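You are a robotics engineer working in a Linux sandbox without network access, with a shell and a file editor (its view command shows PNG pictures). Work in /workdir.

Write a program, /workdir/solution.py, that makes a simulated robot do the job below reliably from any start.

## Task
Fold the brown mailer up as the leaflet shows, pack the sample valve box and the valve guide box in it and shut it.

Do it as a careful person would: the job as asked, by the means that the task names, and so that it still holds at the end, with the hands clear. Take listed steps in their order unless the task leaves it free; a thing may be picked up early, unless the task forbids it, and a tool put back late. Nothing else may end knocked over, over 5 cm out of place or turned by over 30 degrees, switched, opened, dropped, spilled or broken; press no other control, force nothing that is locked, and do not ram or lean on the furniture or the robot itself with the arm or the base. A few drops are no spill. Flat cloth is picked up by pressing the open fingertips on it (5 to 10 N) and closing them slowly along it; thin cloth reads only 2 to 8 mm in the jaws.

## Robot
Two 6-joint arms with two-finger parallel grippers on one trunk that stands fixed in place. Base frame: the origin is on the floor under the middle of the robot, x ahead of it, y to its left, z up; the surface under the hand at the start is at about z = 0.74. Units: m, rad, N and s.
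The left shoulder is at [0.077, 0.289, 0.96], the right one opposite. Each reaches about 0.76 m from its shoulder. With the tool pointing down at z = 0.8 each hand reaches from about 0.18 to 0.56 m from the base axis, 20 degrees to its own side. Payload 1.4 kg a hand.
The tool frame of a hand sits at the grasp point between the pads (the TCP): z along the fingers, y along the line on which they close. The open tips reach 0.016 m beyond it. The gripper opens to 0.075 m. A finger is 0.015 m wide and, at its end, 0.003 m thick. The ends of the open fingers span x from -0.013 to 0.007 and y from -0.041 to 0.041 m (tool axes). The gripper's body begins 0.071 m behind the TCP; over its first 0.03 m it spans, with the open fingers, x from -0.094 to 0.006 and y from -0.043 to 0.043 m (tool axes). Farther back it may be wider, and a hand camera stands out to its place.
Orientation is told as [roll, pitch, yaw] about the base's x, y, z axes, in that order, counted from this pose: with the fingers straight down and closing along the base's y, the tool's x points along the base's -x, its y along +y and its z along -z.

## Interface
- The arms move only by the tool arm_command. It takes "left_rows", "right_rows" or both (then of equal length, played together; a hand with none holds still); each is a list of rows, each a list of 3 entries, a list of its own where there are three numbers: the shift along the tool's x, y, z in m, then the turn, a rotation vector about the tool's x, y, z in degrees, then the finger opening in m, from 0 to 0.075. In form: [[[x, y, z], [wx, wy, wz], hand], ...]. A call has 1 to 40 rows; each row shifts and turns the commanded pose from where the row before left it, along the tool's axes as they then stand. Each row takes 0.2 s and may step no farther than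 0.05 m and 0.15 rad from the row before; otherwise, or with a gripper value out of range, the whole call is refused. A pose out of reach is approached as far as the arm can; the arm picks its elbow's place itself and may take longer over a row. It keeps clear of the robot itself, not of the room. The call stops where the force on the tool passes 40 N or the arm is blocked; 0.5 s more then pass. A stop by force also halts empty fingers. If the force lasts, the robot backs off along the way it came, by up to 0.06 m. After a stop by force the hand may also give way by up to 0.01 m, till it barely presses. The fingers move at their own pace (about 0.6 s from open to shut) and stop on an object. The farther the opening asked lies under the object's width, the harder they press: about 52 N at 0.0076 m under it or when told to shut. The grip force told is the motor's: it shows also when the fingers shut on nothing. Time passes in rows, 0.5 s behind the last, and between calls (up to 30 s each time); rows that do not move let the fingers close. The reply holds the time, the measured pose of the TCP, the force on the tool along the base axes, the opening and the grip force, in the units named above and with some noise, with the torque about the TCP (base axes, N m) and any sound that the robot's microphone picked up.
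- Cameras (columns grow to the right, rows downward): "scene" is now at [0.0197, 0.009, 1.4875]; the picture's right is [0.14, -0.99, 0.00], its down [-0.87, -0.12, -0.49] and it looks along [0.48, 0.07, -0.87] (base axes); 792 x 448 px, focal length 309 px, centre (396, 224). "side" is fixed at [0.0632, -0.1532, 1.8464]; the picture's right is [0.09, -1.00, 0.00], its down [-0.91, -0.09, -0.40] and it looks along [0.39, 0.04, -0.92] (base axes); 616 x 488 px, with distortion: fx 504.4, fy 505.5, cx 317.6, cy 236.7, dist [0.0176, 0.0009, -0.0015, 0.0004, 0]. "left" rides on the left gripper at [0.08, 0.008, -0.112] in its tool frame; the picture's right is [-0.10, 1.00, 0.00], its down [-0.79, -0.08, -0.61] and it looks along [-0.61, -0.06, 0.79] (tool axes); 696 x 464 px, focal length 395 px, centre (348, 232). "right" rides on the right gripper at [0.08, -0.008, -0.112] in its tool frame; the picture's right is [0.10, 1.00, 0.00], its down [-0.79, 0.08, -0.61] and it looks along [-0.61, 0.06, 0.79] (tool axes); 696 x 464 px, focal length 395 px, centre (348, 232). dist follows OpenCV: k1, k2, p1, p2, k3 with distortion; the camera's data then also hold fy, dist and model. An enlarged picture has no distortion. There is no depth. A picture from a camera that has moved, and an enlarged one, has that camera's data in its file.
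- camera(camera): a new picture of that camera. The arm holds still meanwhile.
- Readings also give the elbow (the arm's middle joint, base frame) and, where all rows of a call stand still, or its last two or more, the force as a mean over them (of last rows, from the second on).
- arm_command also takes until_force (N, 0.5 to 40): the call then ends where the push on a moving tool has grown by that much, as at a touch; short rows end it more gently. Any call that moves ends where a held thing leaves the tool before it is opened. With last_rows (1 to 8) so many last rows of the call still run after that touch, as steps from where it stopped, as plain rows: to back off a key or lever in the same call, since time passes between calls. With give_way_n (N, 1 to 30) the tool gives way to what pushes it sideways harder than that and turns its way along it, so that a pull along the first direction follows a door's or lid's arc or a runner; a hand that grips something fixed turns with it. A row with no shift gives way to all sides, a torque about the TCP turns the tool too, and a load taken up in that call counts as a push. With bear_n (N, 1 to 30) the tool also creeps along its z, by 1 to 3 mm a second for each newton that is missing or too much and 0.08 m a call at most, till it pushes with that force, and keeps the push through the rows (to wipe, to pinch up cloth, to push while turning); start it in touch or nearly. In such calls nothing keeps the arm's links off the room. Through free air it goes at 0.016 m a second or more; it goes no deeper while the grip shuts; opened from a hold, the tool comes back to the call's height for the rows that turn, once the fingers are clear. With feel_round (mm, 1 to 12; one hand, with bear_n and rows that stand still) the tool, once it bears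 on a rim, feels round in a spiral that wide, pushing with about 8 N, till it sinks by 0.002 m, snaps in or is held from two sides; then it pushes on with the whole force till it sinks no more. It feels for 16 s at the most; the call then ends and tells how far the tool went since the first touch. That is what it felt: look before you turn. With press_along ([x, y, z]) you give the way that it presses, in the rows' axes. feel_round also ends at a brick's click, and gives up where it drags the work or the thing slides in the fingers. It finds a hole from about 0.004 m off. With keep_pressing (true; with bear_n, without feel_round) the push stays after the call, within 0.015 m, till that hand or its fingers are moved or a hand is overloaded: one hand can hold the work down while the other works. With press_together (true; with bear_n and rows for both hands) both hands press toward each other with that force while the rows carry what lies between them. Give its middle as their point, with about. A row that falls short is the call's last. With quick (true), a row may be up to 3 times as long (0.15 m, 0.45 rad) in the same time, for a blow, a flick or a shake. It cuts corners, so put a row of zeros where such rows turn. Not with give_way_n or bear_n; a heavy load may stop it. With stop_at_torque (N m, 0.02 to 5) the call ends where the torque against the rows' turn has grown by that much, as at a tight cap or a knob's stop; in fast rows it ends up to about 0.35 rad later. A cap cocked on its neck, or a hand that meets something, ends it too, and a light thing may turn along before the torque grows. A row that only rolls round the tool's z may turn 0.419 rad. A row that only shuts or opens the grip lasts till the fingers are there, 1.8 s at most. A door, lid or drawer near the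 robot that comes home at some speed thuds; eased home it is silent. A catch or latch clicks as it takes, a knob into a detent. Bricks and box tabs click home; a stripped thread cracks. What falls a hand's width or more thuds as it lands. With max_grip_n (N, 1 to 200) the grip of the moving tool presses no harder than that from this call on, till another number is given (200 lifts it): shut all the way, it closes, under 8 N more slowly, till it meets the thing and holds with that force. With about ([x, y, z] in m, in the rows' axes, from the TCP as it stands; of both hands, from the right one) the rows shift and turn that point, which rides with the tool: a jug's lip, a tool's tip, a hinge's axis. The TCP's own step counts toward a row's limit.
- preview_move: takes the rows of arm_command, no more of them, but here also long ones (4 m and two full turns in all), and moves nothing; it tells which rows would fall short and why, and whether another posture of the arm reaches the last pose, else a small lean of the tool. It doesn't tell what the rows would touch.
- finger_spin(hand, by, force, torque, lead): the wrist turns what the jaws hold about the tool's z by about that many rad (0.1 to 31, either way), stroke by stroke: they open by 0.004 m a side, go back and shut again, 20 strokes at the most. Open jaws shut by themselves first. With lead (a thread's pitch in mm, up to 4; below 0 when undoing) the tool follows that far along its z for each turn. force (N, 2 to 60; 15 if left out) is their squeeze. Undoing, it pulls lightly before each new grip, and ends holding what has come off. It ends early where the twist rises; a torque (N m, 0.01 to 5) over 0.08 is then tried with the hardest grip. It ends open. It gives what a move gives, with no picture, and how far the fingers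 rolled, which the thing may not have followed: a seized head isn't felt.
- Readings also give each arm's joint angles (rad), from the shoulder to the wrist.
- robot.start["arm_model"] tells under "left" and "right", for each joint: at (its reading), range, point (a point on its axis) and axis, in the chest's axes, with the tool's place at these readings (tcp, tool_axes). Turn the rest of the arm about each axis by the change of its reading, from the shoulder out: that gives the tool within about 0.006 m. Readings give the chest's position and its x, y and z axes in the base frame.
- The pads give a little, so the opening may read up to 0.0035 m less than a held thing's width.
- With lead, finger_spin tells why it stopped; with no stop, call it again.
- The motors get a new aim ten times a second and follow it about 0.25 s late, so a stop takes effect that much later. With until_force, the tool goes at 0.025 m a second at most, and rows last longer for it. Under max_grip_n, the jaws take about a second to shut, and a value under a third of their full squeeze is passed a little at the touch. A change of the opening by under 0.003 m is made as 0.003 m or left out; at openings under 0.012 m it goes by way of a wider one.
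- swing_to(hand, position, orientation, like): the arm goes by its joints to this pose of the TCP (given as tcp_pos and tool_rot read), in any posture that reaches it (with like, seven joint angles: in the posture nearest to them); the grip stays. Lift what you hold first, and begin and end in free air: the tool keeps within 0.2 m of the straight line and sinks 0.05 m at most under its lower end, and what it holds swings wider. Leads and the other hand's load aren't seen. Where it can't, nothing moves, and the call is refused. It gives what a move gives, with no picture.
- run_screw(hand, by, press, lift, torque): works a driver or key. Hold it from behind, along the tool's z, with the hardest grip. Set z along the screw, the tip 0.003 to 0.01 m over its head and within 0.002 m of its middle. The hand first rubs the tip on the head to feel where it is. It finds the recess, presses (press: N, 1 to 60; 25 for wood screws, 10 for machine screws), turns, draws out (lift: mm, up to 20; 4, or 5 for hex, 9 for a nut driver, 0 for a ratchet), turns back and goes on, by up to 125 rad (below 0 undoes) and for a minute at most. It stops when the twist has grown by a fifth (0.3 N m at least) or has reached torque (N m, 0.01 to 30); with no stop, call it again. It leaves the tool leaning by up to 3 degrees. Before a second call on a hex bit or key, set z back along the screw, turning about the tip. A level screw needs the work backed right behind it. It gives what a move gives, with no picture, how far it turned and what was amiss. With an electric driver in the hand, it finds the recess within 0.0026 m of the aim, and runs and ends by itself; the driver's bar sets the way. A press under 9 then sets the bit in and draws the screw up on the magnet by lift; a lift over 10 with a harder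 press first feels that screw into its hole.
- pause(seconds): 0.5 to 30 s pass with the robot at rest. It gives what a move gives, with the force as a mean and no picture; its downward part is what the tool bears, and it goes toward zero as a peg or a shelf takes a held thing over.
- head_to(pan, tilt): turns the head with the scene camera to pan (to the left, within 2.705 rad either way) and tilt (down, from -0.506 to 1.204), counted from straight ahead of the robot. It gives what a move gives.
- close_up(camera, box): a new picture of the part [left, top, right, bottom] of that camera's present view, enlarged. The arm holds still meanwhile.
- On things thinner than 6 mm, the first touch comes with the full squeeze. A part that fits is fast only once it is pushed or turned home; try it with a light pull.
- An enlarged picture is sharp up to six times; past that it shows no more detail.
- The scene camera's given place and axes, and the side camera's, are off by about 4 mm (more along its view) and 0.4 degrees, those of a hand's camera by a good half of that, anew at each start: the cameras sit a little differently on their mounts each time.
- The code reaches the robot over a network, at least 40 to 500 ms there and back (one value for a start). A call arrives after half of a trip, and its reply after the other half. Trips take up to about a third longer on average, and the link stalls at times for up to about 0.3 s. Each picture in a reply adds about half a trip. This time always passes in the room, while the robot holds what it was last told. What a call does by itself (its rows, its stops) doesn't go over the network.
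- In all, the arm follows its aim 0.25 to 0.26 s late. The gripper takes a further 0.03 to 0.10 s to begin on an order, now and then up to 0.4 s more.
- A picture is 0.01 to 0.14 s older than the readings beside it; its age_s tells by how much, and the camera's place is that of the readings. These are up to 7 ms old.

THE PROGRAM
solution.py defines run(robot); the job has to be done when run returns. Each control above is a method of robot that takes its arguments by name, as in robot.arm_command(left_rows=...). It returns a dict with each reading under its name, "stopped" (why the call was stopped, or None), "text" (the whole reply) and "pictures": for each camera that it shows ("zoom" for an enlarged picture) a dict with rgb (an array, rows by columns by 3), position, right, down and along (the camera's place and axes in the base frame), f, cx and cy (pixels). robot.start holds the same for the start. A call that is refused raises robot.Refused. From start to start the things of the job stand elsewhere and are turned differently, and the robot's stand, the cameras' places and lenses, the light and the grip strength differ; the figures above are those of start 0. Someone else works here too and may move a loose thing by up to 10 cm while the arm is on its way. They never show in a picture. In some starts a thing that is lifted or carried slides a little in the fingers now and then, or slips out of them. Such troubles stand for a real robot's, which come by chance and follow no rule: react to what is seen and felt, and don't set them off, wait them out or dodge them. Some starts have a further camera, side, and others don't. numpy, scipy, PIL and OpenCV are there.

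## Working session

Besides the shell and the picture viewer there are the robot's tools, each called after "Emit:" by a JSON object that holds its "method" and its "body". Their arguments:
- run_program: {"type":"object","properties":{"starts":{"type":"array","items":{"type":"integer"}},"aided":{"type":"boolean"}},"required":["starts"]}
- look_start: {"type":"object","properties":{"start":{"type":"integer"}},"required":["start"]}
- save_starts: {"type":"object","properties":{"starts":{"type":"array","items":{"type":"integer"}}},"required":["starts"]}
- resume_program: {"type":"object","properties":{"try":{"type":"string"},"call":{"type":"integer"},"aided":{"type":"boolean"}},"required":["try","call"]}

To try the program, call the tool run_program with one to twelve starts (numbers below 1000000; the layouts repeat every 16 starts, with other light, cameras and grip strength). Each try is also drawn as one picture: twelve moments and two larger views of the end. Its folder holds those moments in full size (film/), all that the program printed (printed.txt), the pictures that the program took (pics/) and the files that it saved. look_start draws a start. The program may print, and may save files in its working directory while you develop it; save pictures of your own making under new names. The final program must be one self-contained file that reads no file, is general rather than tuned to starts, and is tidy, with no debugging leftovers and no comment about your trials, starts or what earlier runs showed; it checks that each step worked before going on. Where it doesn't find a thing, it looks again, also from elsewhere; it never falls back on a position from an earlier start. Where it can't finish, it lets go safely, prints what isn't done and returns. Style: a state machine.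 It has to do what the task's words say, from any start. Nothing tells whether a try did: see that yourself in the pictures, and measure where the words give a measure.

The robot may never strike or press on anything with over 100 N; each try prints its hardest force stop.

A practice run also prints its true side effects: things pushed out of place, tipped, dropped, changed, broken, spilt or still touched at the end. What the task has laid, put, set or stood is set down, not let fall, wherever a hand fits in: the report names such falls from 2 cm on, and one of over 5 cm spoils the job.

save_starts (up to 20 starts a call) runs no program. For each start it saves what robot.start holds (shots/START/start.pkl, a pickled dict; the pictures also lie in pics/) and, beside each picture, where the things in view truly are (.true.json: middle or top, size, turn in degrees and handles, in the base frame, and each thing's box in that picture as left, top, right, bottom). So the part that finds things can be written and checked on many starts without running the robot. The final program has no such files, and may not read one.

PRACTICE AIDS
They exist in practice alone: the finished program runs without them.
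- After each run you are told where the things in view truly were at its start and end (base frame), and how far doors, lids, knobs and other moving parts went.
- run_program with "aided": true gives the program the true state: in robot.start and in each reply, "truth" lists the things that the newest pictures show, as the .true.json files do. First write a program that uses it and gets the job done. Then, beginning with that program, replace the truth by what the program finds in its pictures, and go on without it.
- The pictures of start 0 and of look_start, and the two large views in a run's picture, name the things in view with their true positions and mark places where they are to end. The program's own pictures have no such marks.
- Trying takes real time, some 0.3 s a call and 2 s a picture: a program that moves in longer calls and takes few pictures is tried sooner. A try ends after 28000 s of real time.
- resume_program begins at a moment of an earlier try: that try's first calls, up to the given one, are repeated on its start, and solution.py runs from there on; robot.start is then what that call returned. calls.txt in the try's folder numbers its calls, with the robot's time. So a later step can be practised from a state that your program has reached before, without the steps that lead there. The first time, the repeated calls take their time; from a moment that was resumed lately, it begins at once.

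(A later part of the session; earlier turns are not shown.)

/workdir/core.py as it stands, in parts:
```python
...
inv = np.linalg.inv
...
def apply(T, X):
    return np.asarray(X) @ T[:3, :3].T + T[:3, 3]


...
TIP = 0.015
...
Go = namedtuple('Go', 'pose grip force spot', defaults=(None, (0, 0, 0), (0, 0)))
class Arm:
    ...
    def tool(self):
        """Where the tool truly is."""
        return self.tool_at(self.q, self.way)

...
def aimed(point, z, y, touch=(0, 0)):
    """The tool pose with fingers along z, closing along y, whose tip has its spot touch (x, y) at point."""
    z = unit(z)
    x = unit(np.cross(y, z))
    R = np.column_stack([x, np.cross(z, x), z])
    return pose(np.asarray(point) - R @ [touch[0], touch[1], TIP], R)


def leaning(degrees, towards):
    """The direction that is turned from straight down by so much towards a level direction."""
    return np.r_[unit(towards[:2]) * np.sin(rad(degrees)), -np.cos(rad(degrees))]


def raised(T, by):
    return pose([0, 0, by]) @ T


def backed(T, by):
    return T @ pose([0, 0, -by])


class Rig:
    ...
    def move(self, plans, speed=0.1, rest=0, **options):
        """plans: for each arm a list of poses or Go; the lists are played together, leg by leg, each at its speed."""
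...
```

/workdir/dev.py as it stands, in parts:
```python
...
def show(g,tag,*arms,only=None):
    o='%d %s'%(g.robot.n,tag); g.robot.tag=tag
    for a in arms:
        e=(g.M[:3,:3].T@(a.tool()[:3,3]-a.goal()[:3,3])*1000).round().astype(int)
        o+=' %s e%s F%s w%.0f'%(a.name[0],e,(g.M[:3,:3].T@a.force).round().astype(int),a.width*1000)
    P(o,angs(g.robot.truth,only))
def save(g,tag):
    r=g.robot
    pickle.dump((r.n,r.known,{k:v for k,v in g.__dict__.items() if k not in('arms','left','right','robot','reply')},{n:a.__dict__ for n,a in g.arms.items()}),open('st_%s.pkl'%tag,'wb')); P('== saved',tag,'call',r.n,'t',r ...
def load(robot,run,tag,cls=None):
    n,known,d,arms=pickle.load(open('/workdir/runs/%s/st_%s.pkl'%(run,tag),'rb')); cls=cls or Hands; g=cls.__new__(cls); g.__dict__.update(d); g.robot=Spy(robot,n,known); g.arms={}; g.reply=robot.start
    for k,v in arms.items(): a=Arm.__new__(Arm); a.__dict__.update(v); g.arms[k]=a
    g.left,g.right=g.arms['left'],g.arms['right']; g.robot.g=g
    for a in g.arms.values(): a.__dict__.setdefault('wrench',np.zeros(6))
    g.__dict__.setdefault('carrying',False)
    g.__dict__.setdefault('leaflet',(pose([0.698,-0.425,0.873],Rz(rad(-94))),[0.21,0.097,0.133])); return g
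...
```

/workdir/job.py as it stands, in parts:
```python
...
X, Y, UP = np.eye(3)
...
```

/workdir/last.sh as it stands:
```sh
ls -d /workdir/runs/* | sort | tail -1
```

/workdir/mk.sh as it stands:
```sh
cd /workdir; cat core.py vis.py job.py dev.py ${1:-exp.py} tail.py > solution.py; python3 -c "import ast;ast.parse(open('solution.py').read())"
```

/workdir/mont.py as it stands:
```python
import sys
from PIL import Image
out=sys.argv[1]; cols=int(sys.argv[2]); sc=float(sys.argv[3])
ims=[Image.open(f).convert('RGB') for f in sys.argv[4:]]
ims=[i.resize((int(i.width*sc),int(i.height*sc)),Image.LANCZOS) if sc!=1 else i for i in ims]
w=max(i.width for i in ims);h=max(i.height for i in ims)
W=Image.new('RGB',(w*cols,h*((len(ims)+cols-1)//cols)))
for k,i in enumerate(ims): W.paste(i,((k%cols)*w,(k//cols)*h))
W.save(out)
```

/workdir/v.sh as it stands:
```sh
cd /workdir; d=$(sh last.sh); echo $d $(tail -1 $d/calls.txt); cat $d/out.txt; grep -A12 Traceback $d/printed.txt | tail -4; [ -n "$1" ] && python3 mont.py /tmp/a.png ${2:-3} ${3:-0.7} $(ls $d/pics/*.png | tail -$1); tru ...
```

Emit:
{"method": "resume_program", "body": {"try": "038_start13", "call": 268, "aided": true}}

```text
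start 13: the program ran to its end; ended at 759 s after 6 calls; force stops 0; side effects: sample box front is still touched; sample box right side is still touched; sample box right inner is still touched; picture: runs/039_start13/film.png
truly, at the start (base frame, m): brown mailer middle [0.356, -0.043, 0.741], turned -91.0 degrees; sample valve box middle [0.353, 0.221, 0.757], turned -167.0 degrees; brown mailer inside top [0.36, -0.043, 0.743], turned -91.0 degrees; valve guide box middle [0.416, -0.375, 0.75], turned 103.0 degrees; brown mailer left front ear middle [0.27, 0.073, 0.741], turned to -0.0 degrees (shut 90.0, open 0.0); brown mailer left outer wall middle [0.357, 0.082, 0.741], turned to -0.0 degrees (shut 90.0, open 0.0); brown mailer left wall top middle [0.357, 0.117, 0.741], turned to 0.0 degrees (shut 90.0, open 0.0); brown mailer left inner wall middle [0.358, 0.151, 0.741], turned to 0.0 degrees (shut 90.0, open 0.0); brown mailer right front ear middle [0.268, -0.157, 0.741], turned to -0.0 degrees (shut 90.0, open 0.0); brown mailer right outer wall middle [0.354, -0.168, 0.741], turned to -0.0 degrees (shut 90.0, open 0.0); brown mailer right wall top middle [0.354, -0.203, 0.741], turned to 0.0 degrees (shut 90.0, open 0.0); brown mailer front wall middle [0.268, -0.042, 0.741], turned to 0.0 degrees (shut 90.0, open 0.0); brown mailer right inner wall middle [0.354, -0.237, 0.741], turned to 0.0 degrees (shut 90.0, open 0.0); brown mailer left back ear middle [0.444, 0.071, 0.741], turned to 0.0 degrees (shut 90.0, open 0.0); brown mailer right back ear middle [0.441, -0.159, 0.741], turned to 0.0 degrees (shut 90.0, open 0.0); brown mailer back wall middle [0.444, -0.044, 0.741], turned to -0.0 degrees (shut 90.0, open 0.0)
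truly, at the end (base frame, m): brown mailer middle [0.373, 0.003, 0.741], turned -88.0 degrees; sample valve box middle [0.529, 0.435, 0.757], turned 158.0 degrees; brown mailer inside top [0.377, 0.004, 0.743], turned -88.0 degrees; valve guide box middle [0.386, -0.476, 0.75], turned 179.0 degrees; brown mailer right outer wall middle [0.376, -0.09, 0.773], turned to 89.9 degrees (shut 90.0, open 0.0); brown mailer right inner wall middle [0.376, -0.084, 0.776], turned to 109.6 degrees (shut 90.0, open 0.0); brown mailer right front ear middle [0.343, -0.088, 0.773], turned to 89.5 degrees (shut 90.0, open 0.0); brown mailer right wall top middle [0.376, -0.087, 0.806], turned to 70.4 degrees (shut 90.0, open 0.0); brown mailer right back ear middle [0.411, -0.086, 0.774], turned to 89.5 degrees (shut 90.0, open 0.0); brown mailer front wall middle [0.315, 0.002, 0.773], turned to 86.0 degrees (shut 90.0, open 0.0); brown mailer left front ear middle [0.337, 0.092, 0.773], turned to 90.5 degrees (shut 90.0, open 0.0); brown mailer left back ear middle [0.405, 0.092, 0.774], turned to 95.9 degrees (shut 90.0, open 0.0); brown mailer back wall middle [0.433, 0.005, 0.773], turned to 84.5 degrees (shut 90.0, open 0.0); brown mailer left outer wall middle [0.37, 0.128, 0.742], turned to 0.7 degrees (shut 90.0, open 0.0); brown mailer right lid wing middle [0.443, -0.1, 0.859], turned to 1.5 degrees (shut 90.0, open 0.0); brown mailer left wall top middle [0.369, 0.163, 0.742], turned to 0.3 degrees (shut 90.0, open 0.0)
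truly, parts that move: brown mailer left front ear turns from 90 (shut) to 0 (open) degrees: -0 at the start, -0 to 90.6 on the way, 90.5 at the end; brown mailer left outer wall turns from 90 (shut) to 0 (open) degrees: -0 at the start, -0 to 5.1 on the way, 0.7 at the end; brown mailer left wall top turns from 90 (shut) to 0 (open) degrees: 0 at the start, 0 to 0.3 on the way, 0.3 at the end; brown mailer left inner wall turns from 90 (shut) to 0 (open) degrees: 0 at the start, 0 to 0 on the way, 0 at the end; brown mailer right front ear turns from 90 (shut) to 0 (open) degrees: -0 at the start, -0 to 93.2 on the way, 89.5 at the end; brown mailer right outer wall turns from 90 (shut) to 0 (open) degrees: -0 at the start, -0 to 90.5 on the way, 89.9 at the end; brown mailer right wall top turns from 90 (shut) to 0 (open) degrees: 0 at the start, -0.2 to 80.6 on the way, 70.4 at the end; brown mailer front wall turns from 90 (shut) to 0 (open) degrees: 0 at the start, 0 to 86.2 on the way, 86 at the end
```

```bash
cd /workdir; sh v.sh
```

```text
/workdir/runs/039_start13 274 759.0 s arm_command
269 open r e[-2 -3 -4] F[-1  2  2] w56 l e[-5 -8 -4] F[-1  0 19] w3 B=84 F=86 rBE=97 rFE=92 rI=10 rO=86 rT=76 M(373 4 1)-88/0
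270 astride r e[-2 -3  1] F[-2 -2  7] w50 l e[-5 -8 -4] F[-1  0 18] w3 B=85 F=86 rBE=106 rFE=92 rI=41 rO=88 rT=71 M(373 4 0)-88/0
271 closing r e[-1  0  1] F[-1 -3  8] w17 l e[-5 -8 -4] F[-2 -1 18] w3 B=85 F=86 rBE=90 rFE=90 rI=86 rO=90 rT=81 M(373 3 0)-88/0
272 pinched r e[-5  0  3] F[ 1 -4 10] w15 l e[-5 -8 -5] F[-2  0 17] w3 B=85 F=86 rBE=90 rFE=90 rI=92 rO=90 rT=76 M(373 4 0)-88/0
== saved pin call 272 t 756.1
273 down2 r e[-4 -1  3] F[ 2 -6 19] w14 l e[-5 -8 -5] F[ 0  0 16] w3 B=85 F=86 rBE=90 rFE=90 rI=97 rO=90 rT=73 M(373 4 0)-88/0
EXC Stuck a move was cut short: row 2 (row 2: the arm would meet the robot's body; short by 0.007 m and 0.017 rad) [('run', 1040), ('move', 359), ('follow', 334)]
```

```bash
cd /workdir; cat > exp.py <<'E'
def run(robot):
    g=load(robot,'039_start13','pin'); L,R=g.left,g.right
    O=['B','F','rO','rT','rI','rBE','rFE']
    def sh(tag): show(g,tag,a,only=O)
    a=R; h=L; side=1; key='r'
    T=g.M@aimed([0.086,-0.012,0.032],leaning(22,Y),-X,(0.006,0))
    g.move({a:[Go(T,0.016)]},0.03,rest=2); sh('turned')
    g.move({a:[Go(raised(T,0.002),0.0)]},rest=7,max_grip_n=30); sh('pinched'); save(g,'pin')
    for z,f in ((0,6),(2,12),(4,18),(6,24),(9,28),(12,30)):
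        g.move({a:[Go(raised(T,-z/1000),None,-f*UP)]},0.02,rest=1,max_grip_n=25); sh('down%d'%z)
    g.move({a:[Go(raised(T,-z/1000),0.04)]},rest=3,max_grip_n=200); sh('open')
E
sh mk.sh; python3 fake.py 13 8
```

```text
1032 move  r.tip/rBE=4 r.finger/L=2 r.finger/rW=2 r.tip/rFE=-1 r.finger/rFE=-2 r.j5/T=-3
1033 move  r.tip/rFE=-4 r.tip/rBE=5 r.finger/rFE=-1 r.finger/L=3 r.finger/rW=2 r.j5/T=-3
1035 move  r.tip/rFE=-4 r.tip/rBE=1 r.finger/rFE=-4 r.finger/L=2 r.finger/rW=2 r.j5/T=-5 r.finger/rBE=3
dry run ok
1036 move  r.finger/L=2 r.finger/rW=2 r.j5/T=-5 r.tip/rBE=1 r.finger/rBE=3 r.tip/rFE=-1 r.finger/rFE=-1
```

Emit:
{"method": "resume_program", "body": {"try": "039_start13", "call": 272, "aided": true}}

```text
start 13: the program ran to its end; ended at 770 s after 9 calls; force stops 1, the hardest at 154 N; side effects: sample box is still touched; sample box front is still touched; sample box flap is still touched; picture: runs/040_start13/film.png
truly, at the start (base frame, m): brown mailer middle [0.356, -0.043, 0.741], turned -91.0 degrees; sample valve box middle [0.353, 0.221, 0.757], turned -167.0 degrees; brown mailer inside top [0.36, -0.043, 0.743], turned -91.0 degrees; valve guide box middle [0.416, -0.375, 0.75], turned 103.0 degrees; brown mailer left front ear middle [0.27, 0.073, 0.741], turned to -0.0 degrees (shut 90.0, open 0.0); brown mailer left outer wall middle [0.357, 0.082, 0.741], turned to -0.0 degrees (shut 90.0, open 0.0); brown mailer left wall top middle [0.357, 0.117, 0.741], turned to 0.0 degrees (shut 90.0, open 0.0); brown mailer left inner wall middle [0.358, 0.151, 0.741], turned to 0.0 degrees (shut 90.0, open 0.0); brown mailer right front ear middle [0.268, -0.157, 0.741], turned to -0.0 degrees (shut 90.0, open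 0.0); brown mailer right outer wall middle [0.354, -0.168, 0.741], turned to -0.0 degrees (shut 90.0, open 0.0); brown mailer right wall top middle [0.354, -0.203, 0.741], turned to 0.0 degrees (shut 90.0, open 0.0); brown mailer front wall middle [0.268, -0.042, 0.741], turned to 0.0 degrees (shut 90.0, open 0.0); brown mailer right inner wall middle [0.354, -0.237, 0.741], turned to 0.0 degrees (shut 90.0, open 0.0); brown mailer left back ear middle [0.444, 0.071, 0.741], turned to 0.0 degrees (shut 90.0, open 0.0); brown mailer right back ear middle [0.441, -0.159, 0.741], turned to 0.0 degrees (shut 90.0, open 0.0); brown mailer back wall middle [0.444, -0.044, 0.741], turned to -0.0 degrees (shut 90.0, open 0.0)
truly, at the end (base frame, m): brown mailer middle [0.375, 0.002, 0.742], turned -88.0 degrees; sample valve box middle [0.529, 0.435, 0.757], turned 158.0 degrees; brown mailer inside top [0.379, 0.002, 0.744], turned -88.0 degrees; valve guide box middle [0.386, -0.476, 0.75], turned 179.0 degrees; brown mailer right front ear middle [0.344, -0.089, 0.773], turned to 89.5 degrees (shut 90.0, open 0.0); brown mailer right outer wall middle [0.377, -0.092, 0.773], turned to 89.6 degrees (shut 90.0, open 0.0); brown mailer right inner wall middle [0.377, -0.085, 0.775], turned to 99.6 degrees (shut 90.0, open 0.0); brown mailer front wall middle [0.316, 0.0, 0.773], turned to 86.5 degrees (shut 90.0, open 0.0); brown mailer right wall top middle [0.377, -0.089, 0.805], turned to 79.7 degrees (shut 90.0, open 0.0); brown mailer right back ear middle [0.41, -0.087, 0.773], turned to 89.5 degrees (shut 90.0, open 0.0); brown mailer left front ear middle [0.339, 0.09, 0.775], turned to 90.5 degrees (shut 90.0, open 0.0); brown mailer left back ear middle [0.405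, 0.09, 0.775], turned to 95.8 degrees (shut 90.0, open 0.0); brown mailer left outer wall middle [0.371, 0.127, 0.744], turned to 0.5 degrees (shut 90.0, open 0.0); brown mailer back wall middle [0.433, 0.003, 0.774], turned to 87.0 degrees (shut 90.0, open 0.0); brown mailer right lid wing middle [0.441, -0.102, 0.86], turned to 1.4 degrees (shut 90.0, open 0.0); brown mailer lid middle [0.439, 0.003, 0.86], turned to -1.6 degrees (shut 90.0, open 0.0)
truly, parts that move: brown mailer left front ear turns from 90 (shut) to 0 (open) degrees: -0 at the start, -0 to 90.5 on the way, 90.5 at the end; brown mailer left outer wall turns from 90 (shut) to 0 (open) degrees: -0 at the start, -0 to 0.8 on the way, 0.5 at the end; brown mailer left wall top turns from 90 (shut) to 0 (open) degrees: 0 at the start, 0 to 0.3 on the way, 0.3 at the end; brown mailer left inner wall turns from 90 (shut) to 0 (open) degrees: 0 at the start, 0 to 0 on the way, 0 at the end; brown mailer right front ear turns from 90 (shut) to 0 (open) degrees: -0 at the start, -0 to 93.2 on the way, 89.5 at the end; brown mailer right outer wall turns from 90 (shut) to 0 (open) degrees: -0 at the start, -0 to 90.5 on the way, 89.6 at the end; brown mailer right wall top turns from 90 (shut) to 0 (open) degrees: 0 at the start, 0 to 81.2 on the way, 79.7 at the end; brown mailer front wall turns from 90 (shut) to 0 (open) degrees: 0 at the start, 0 to 86.6 on the way, 86.5 at the end
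```

```bash
cd /workdir; sh v.sh
```

```text
/workdir/runs/040_start13 281 770.2 s arm_command
273 turned r e[-3  5  0] F[ 0 -1  1] w16 B=84 F=86 rBE=89 rFE=89 rI=97 rO=89 rT=72 M(374 4 1)-88/0
274 pinched r e[ 0  4 -1] F[ 1  0 -2] w9 B=84 F=87 rBE=90 rFE=90 rI=111 rO=90 rT=69 M(373 3 1)-88/0
== saved pin call 274 t 761.4
275 down0 r e[0 4 0] F[-1  1  6] w9 B=84 F=86 rBE=90 rFE=90 rI=111 rO=90 rT=69 M(373 3 1)-88/0
276 down2 r e[1 3 1] F[ 0  0 14] w9 B=84 F=86 rBE=90 rFE=90 rI=111 rO=90 rT=69 M(373 3 0)-88/0
277 down4 r e[2 1 1] F[ 0 -1 24] w9 B=84 F=86 rBE=90 rFE=90 rI=111 rO=90 rT=69 M(373 3 0)-88/0
278 down6 r e[ 4 -2 -2] F[ 1 -3 28] w9 B=84 F=86 rBE=90 rFE=90 rI=111 rO=90 rT=69 M(373 3 0)-88/0
279 down9 r e[ 4 -2  1] F[ 0 -2 32] w9 B=84 F=86 rBE=90 rFE=90 rI=110 rO=90 rT=70 M(373 3 0)-88/0
  ~ 280 heard click, click
280 down12 r e[ 5 -2  2] F[ 1 -3 35] w9 B=84 F=86 rBE=90 rFE=90 rI=99 rO=90 rT=81 M(373 3 0)-88/0
  ~ 281 stopped in row 3 (right hand) the force on the tool passed its limit at 154 N (the readings are from
EXC Stuck a move was cut short: stopped in row 3 (right hand): the force on the tool passed its limit at 154 N (the readings are from after the stop); the commanded pose is now the measured one [('run', 1036), ('move', 359), ('follow', 334)]
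```

```bash
cd /workdir
cat > exp.py <<'E'
def run(robot):
    g=load(robot,'040_start13','pin'); L,R=g.left,g.right
    O=['B','F','rO','rT','rI','rBE','rFE']
    def sh(tag): show(g,tag+' z%.1f'%(1000*apply(inv(g.M)@a.tool(),[0.006,0,TIP])[2]),a,only=O)
    a=R; h=L; side=1; key='r'
    T=g.M@aimed([0.086,0.028,0.026],leaning(48,Y),-X,(0.006,0))
    g.move({a:[Go(T,0.016)]},0.03,rest=2); sh('turned')
    g.move({a:[Go(raised(T,0.002),0.0)]},rest=7,max_grip_n=30); sh('pinched')
    g.move({a:[Go(T,0.0)]},rest=2,max_grip_n=6); sh('light'); save(g,'pin')
    for z,f in ((4,6),(8,7),(12,8),(15,10),(17,14),(18,18),(19,22),(20,26)):
        U=raised(T,-z/1000)
        g.move({a:[Go(U,None,-f*UP)]},0.02,rest=1); sh('down%d'%z)
        if 'heard' in g.reply: break
    g.move({a:[U,Go(U,0.04)]},rest=3,max_grip_n=200); sh('open')
    g.move({a:[backed(U,0.08)]}); sh('away'); save(g,'R')
E
sh mk.sh; python3 fake.py 13 8
```

```text
1032 move  r.tip/rBE=-2 r.finger/rBE=2 r.finger/rFE=-1 r.tip/rFE=-3 r.finger/L=2 r.finger/rW=2 r.j5/T=0
1033 move  r.tip/rBE=-3 r.finger/rFE=5 r.finger/rBE=-3
1034 move  r.tip/rBE=-2 r.finger/rFE=3 r.finger/rBE=-3
1037 move  r.tip/rBE=-3 r.finger/rFE=-4 r.finger/rBE=-3 r.body/rFE=-3 r.tip/rO=3
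1039 move  r.tip/rO=2 r.body/rFE=-3 r.tip/rBE=-2 r.finger/rFE=-4 r.finger/rBE=-4
dry run ok
1040 move  r.body/rFE=5
```

Emit:
{"method": "resume_program", "body": {"try": "040_start13", "call": 274, "aided": true}}

```text
start 13: the program ran to its end; ended at 781 s after 12 calls; force stops 0; side effects: sample box front is still touched; picture: runs/041_start13/film.png
truly, at the start (base frame, m): brown mailer middle [0.356, -0.043, 0.741], turned -91.0 degrees; sample valve box middle [0.353, 0.221, 0.757], turned -167.0 degrees; brown mailer inside top [0.36, -0.043, 0.743], turned -91.0 degrees; valve guide box middle [0.416, -0.375, 0.75], turned 103.0 degrees; brown mailer left front ear middle [0.27, 0.073, 0.741], turned to -0.0 degrees (shut 90.0, open 0.0); brown mailer left outer wall middle [0.357, 0.082, 0.741], turned to -0.0 degrees (shut 90.0, open 0.0); brown mailer left wall top middle [0.357, 0.117, 0.741], turned to 0.0 degrees (shut 90.0, open 0.0); brown mailer left inner wall middle [0.358, 0.151, 0.741], turned to 0.0 degrees (shut 90.0, open 0.0); brown mailer right front ear middle [0.268, -0.157, 0.741], turned to -0.0 degrees (shut 90.0, open 0.0); brown mailer right outer wall middle [0.354, -0.168, 0.741], turned to -0.0 degrees (shut 90.0, open 0.0); brown mailer right wall top middle [0.354, -0.203, 0.741], turned to 0.0 degrees (shut 90.0, open 0.0); brown mailer front wall middle [0.268, -0.042, 0.741], turned to 0.0 degrees (shut 90.0, open 0.0); brown mailer right inner wall middle [0.354, -0.237, 0.741], turned to 0.0 degrees (shut 90.0, open 0.0); brown mailer left back ear middle [0.444, 0.071, 0.741], turned to 0.0 degrees (shut 90.0, open 0.0); brown mailer right back ear middle [0.441, -0.159, 0.741],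 turned to 0.0 degrees (shut 90.0, open 0.0); brown mailer back wall middle [0.444, -0.044, 0.741], turned to -0.0 degrees (shut 90.0, open 0.0)
truly, at the end (base frame, m): brown mailer middle [0.375, 0.005, 0.742], turned -87.0 degrees; sample valve box middle [0.529, 0.435, 0.757], turned 158.0 degrees; brown mailer inside top [0.379, 0.005, 0.743], turned -87.0 degrees; valve guide box middle [0.386, -0.476, 0.75], turned 179.0 degrees; brown mailer right wall top middle [0.379, -0.086, 0.805], turned to 80.1 degrees (shut 90.0, open 0.0); brown mailer right front ear middle [0.346, -0.087, 0.773], turned to 89.5 degrees (shut 90.0, open 0.0); brown mailer front wall middle [0.317, 0.002, 0.773], turned to 86.7 degrees (shut 90.0, open 0.0); brown mailer right inner wall middle [0.379, -0.082, 0.775], turned to 99.1 degrees (shut 90.0, open 0.0); brown mailer right outer wall middle [0.38, -0.089, 0.774], turned to 89.6 degrees (shut 90.0, open 0.0); brown mailer left front ear middle [0.338, 0.093, 0.773], turned to 90.5 degrees (shut 90.0, open 0.0); brown mailer right back ear middle [0.412, -0.084, 0.773], turned to 89.5 degrees (shut 90.0, open 0.0); brown mailer left back ear middle [0.404, 0.093, 0.773], turned to 95.8 degrees (shut 90.0, open 0.0); brown mailer right lid wing middle [0.44, -0.098, 0.861], turned to 1.4 degrees (shut 90.0, open 0.0); brown mailer left outer wall middle [0.37, 0.129, 0.742], turned to 0.6 degrees (shut 90.0, open 0.0); brown mailer back wall middle [0.433, 0.007, 0.774], turned to 87.9 degrees (shut 90.0, open 0.0); brown mailer lid middle [0.435, 0.007, 0.86], turned to 0.3 degrees (shut 90.0, open 0.0)
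truly, parts that move: brown mailer left front ear turns from 90 (shut) to 0 (open) degrees: -0 at the start, -0 to 90.5 on the way, 90.5 at the end; brown mailer left outer wall turns from 90 (shut) to 0 (open) degrees: -0 at the start, -0 to 0.8 on the way, 0.6 at the end; brown mailer left wall top turns from 90 (shut) to 0 (open) degrees: 0 at the start, 0 to 0 on the way, 0 at the end; brown mailer left inner wall turns from 90 (shut) to 0 (open) degrees: 0 at the start, 0 to 0 on the way, 0 at the end; brown mailer right front ear turns from 90 (shut) to 0 (open) degrees: -0 at the start, -0 to 93.2 on the way, 89.5 at the end; brown mailer right outer wall turns from 90 (shut) to 0 (open) degrees: -0 at the start, -0 to 90.5 on the way, 89.6 at the end; brown mailer right wall top turns from 90 (shut) to 0 (open) degrees: 0 at the start, 0 to 80.6 on the way, 80.1 at the end; brown mailer front wall turns from 90 (shut) to 0 (open) degrees: 0 at the start, 0 to 86.7 on the way, 86.7 at the end
```

```bash
cd /workdir; sh v.sh
```

```text
/workdir/runs/041_start13 286 780.6 s arm_command
275 turned z23.2 r e[-2 -2 -3] F[-1  0  2] w15 B=84 F=86 rBE=89 rFE=89 rI=102 rO=89 rT=70 M(374 4 1)-88/0
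276 pinched z23.3 r e[ 1 -1 -5] F[-2  2  1] w9 B=84 F=86 rBE=90 rFE=90 rI=110 rO=90 rT=70 M(374 4 1)-88/0
277 light z23.2 r e[ 1 -1 -3] F[0 0 2] w9 B=84 F=86 rBE=90 rFE=90 rI=110 rO=90 rT=70 M(374 4 1)-88/0
== saved pin call 277 t 768.7
278 down4 z21.9 r e[ 1 -2  0] F[ 0 -2 10] w9 B=84 F=86 rBE=90 rFE=90 rI=110 rO=90 rT=70 M(374 4 0)-88/0
279 down8 z21.2 r e[ 2 -2  3] F[ 1 -5 14] w9 B=84 F=86 rBE=90 rFE=90 rI=110 rO=90 rT=70 M(374 4 0)-88/0
280 down12 z20.7 r e[ 1 -2  7] F[ 2 -6 20] w9 B=84 F=86 rBE=90 rFE=90 rI=110 rO=90 rT=70 M(374 4 0)-88/0
281 down15 z19.9 r e[ 1 -2  9] F[  2 -10  25] w9 B=84 F=86 rBE=90 rFE=90 rI=110 rO=90 rT=71 M(374 4 0)-88/0
282 down17 z14.7 r e[ 3 -5  6] F[ 2 -9 25] w9 B=84 F=86 rBE=90 rFE=90 rI=109 rO=90 rT=71 M(374 4 0)-88/0
283 down18 z13.7 r e[ 4 -5  6] F[ 1 -9 30] w9 B=84 F=86 rBE=90 rFE=90 rI=108 rO=90 rT=72 M(374 4 0)-88/0
  ~ 284 heard click, click
284 down19 z10.5 r e[ 5 -7  4] F[ 2 -9 33] w9 B=84 F=86 rBE=90 rFE=90 rI=101 rO=90 rT=80 M(374 4 0)-88/0
285 open z16.4 r e[-3  5  9] F[ 1 -4  8] w40 B=88 F=86 rBE=90 rFE=90 rI=99 rO=90 rT=80 M(375 5 0)-87/0
286 away z60.2 r e[2 2 0] F[-2  1  0] w40 B=88 F=87 rBE=90 rFE=90 rI=99 rO=90 rT=80 M(375 5 1)-87/0
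== saved R call 286 t 780.6
```

```bash
cd /workdir; ls; wc -l *.py
```

```text
L.py
cal_all.pkl
core.py
dev.py
errors.pkl
exp.py
exp1.py
fake.py
geo.py
job.py
kin.py
last.sh
lib0.py
lv.py
mk.sh
mont.py
pics
reach.py
rect.py
runs
shots
solution.py
start0
t1.py
t10.py
t2.py
t3.py
t4.py
t5.py
t6.py
t7.py
t8.py
t9.py
tail.py
v.sh
vis.py
     8 L.py
   460 core.py
    63 dev.py
    15 exp.py
    23 exp1.py
    71 fake.py
    81 geo.py
   387 job.py
    27 kin.py
   107 lib0.py
    25 lv.py
     9 mont.py
    16 reach.py
    17 rect.py
  1045 solution.py
    22 t1.py
    17 t10.py
    12 t2.py
    29 t3.py
    39 t4.py
    17 t5.py
    14 t6.py
    17 t7.py
     7 t8.py
    11 t9.py
     5 tail.py
   115 vis.py
  2659 total
```

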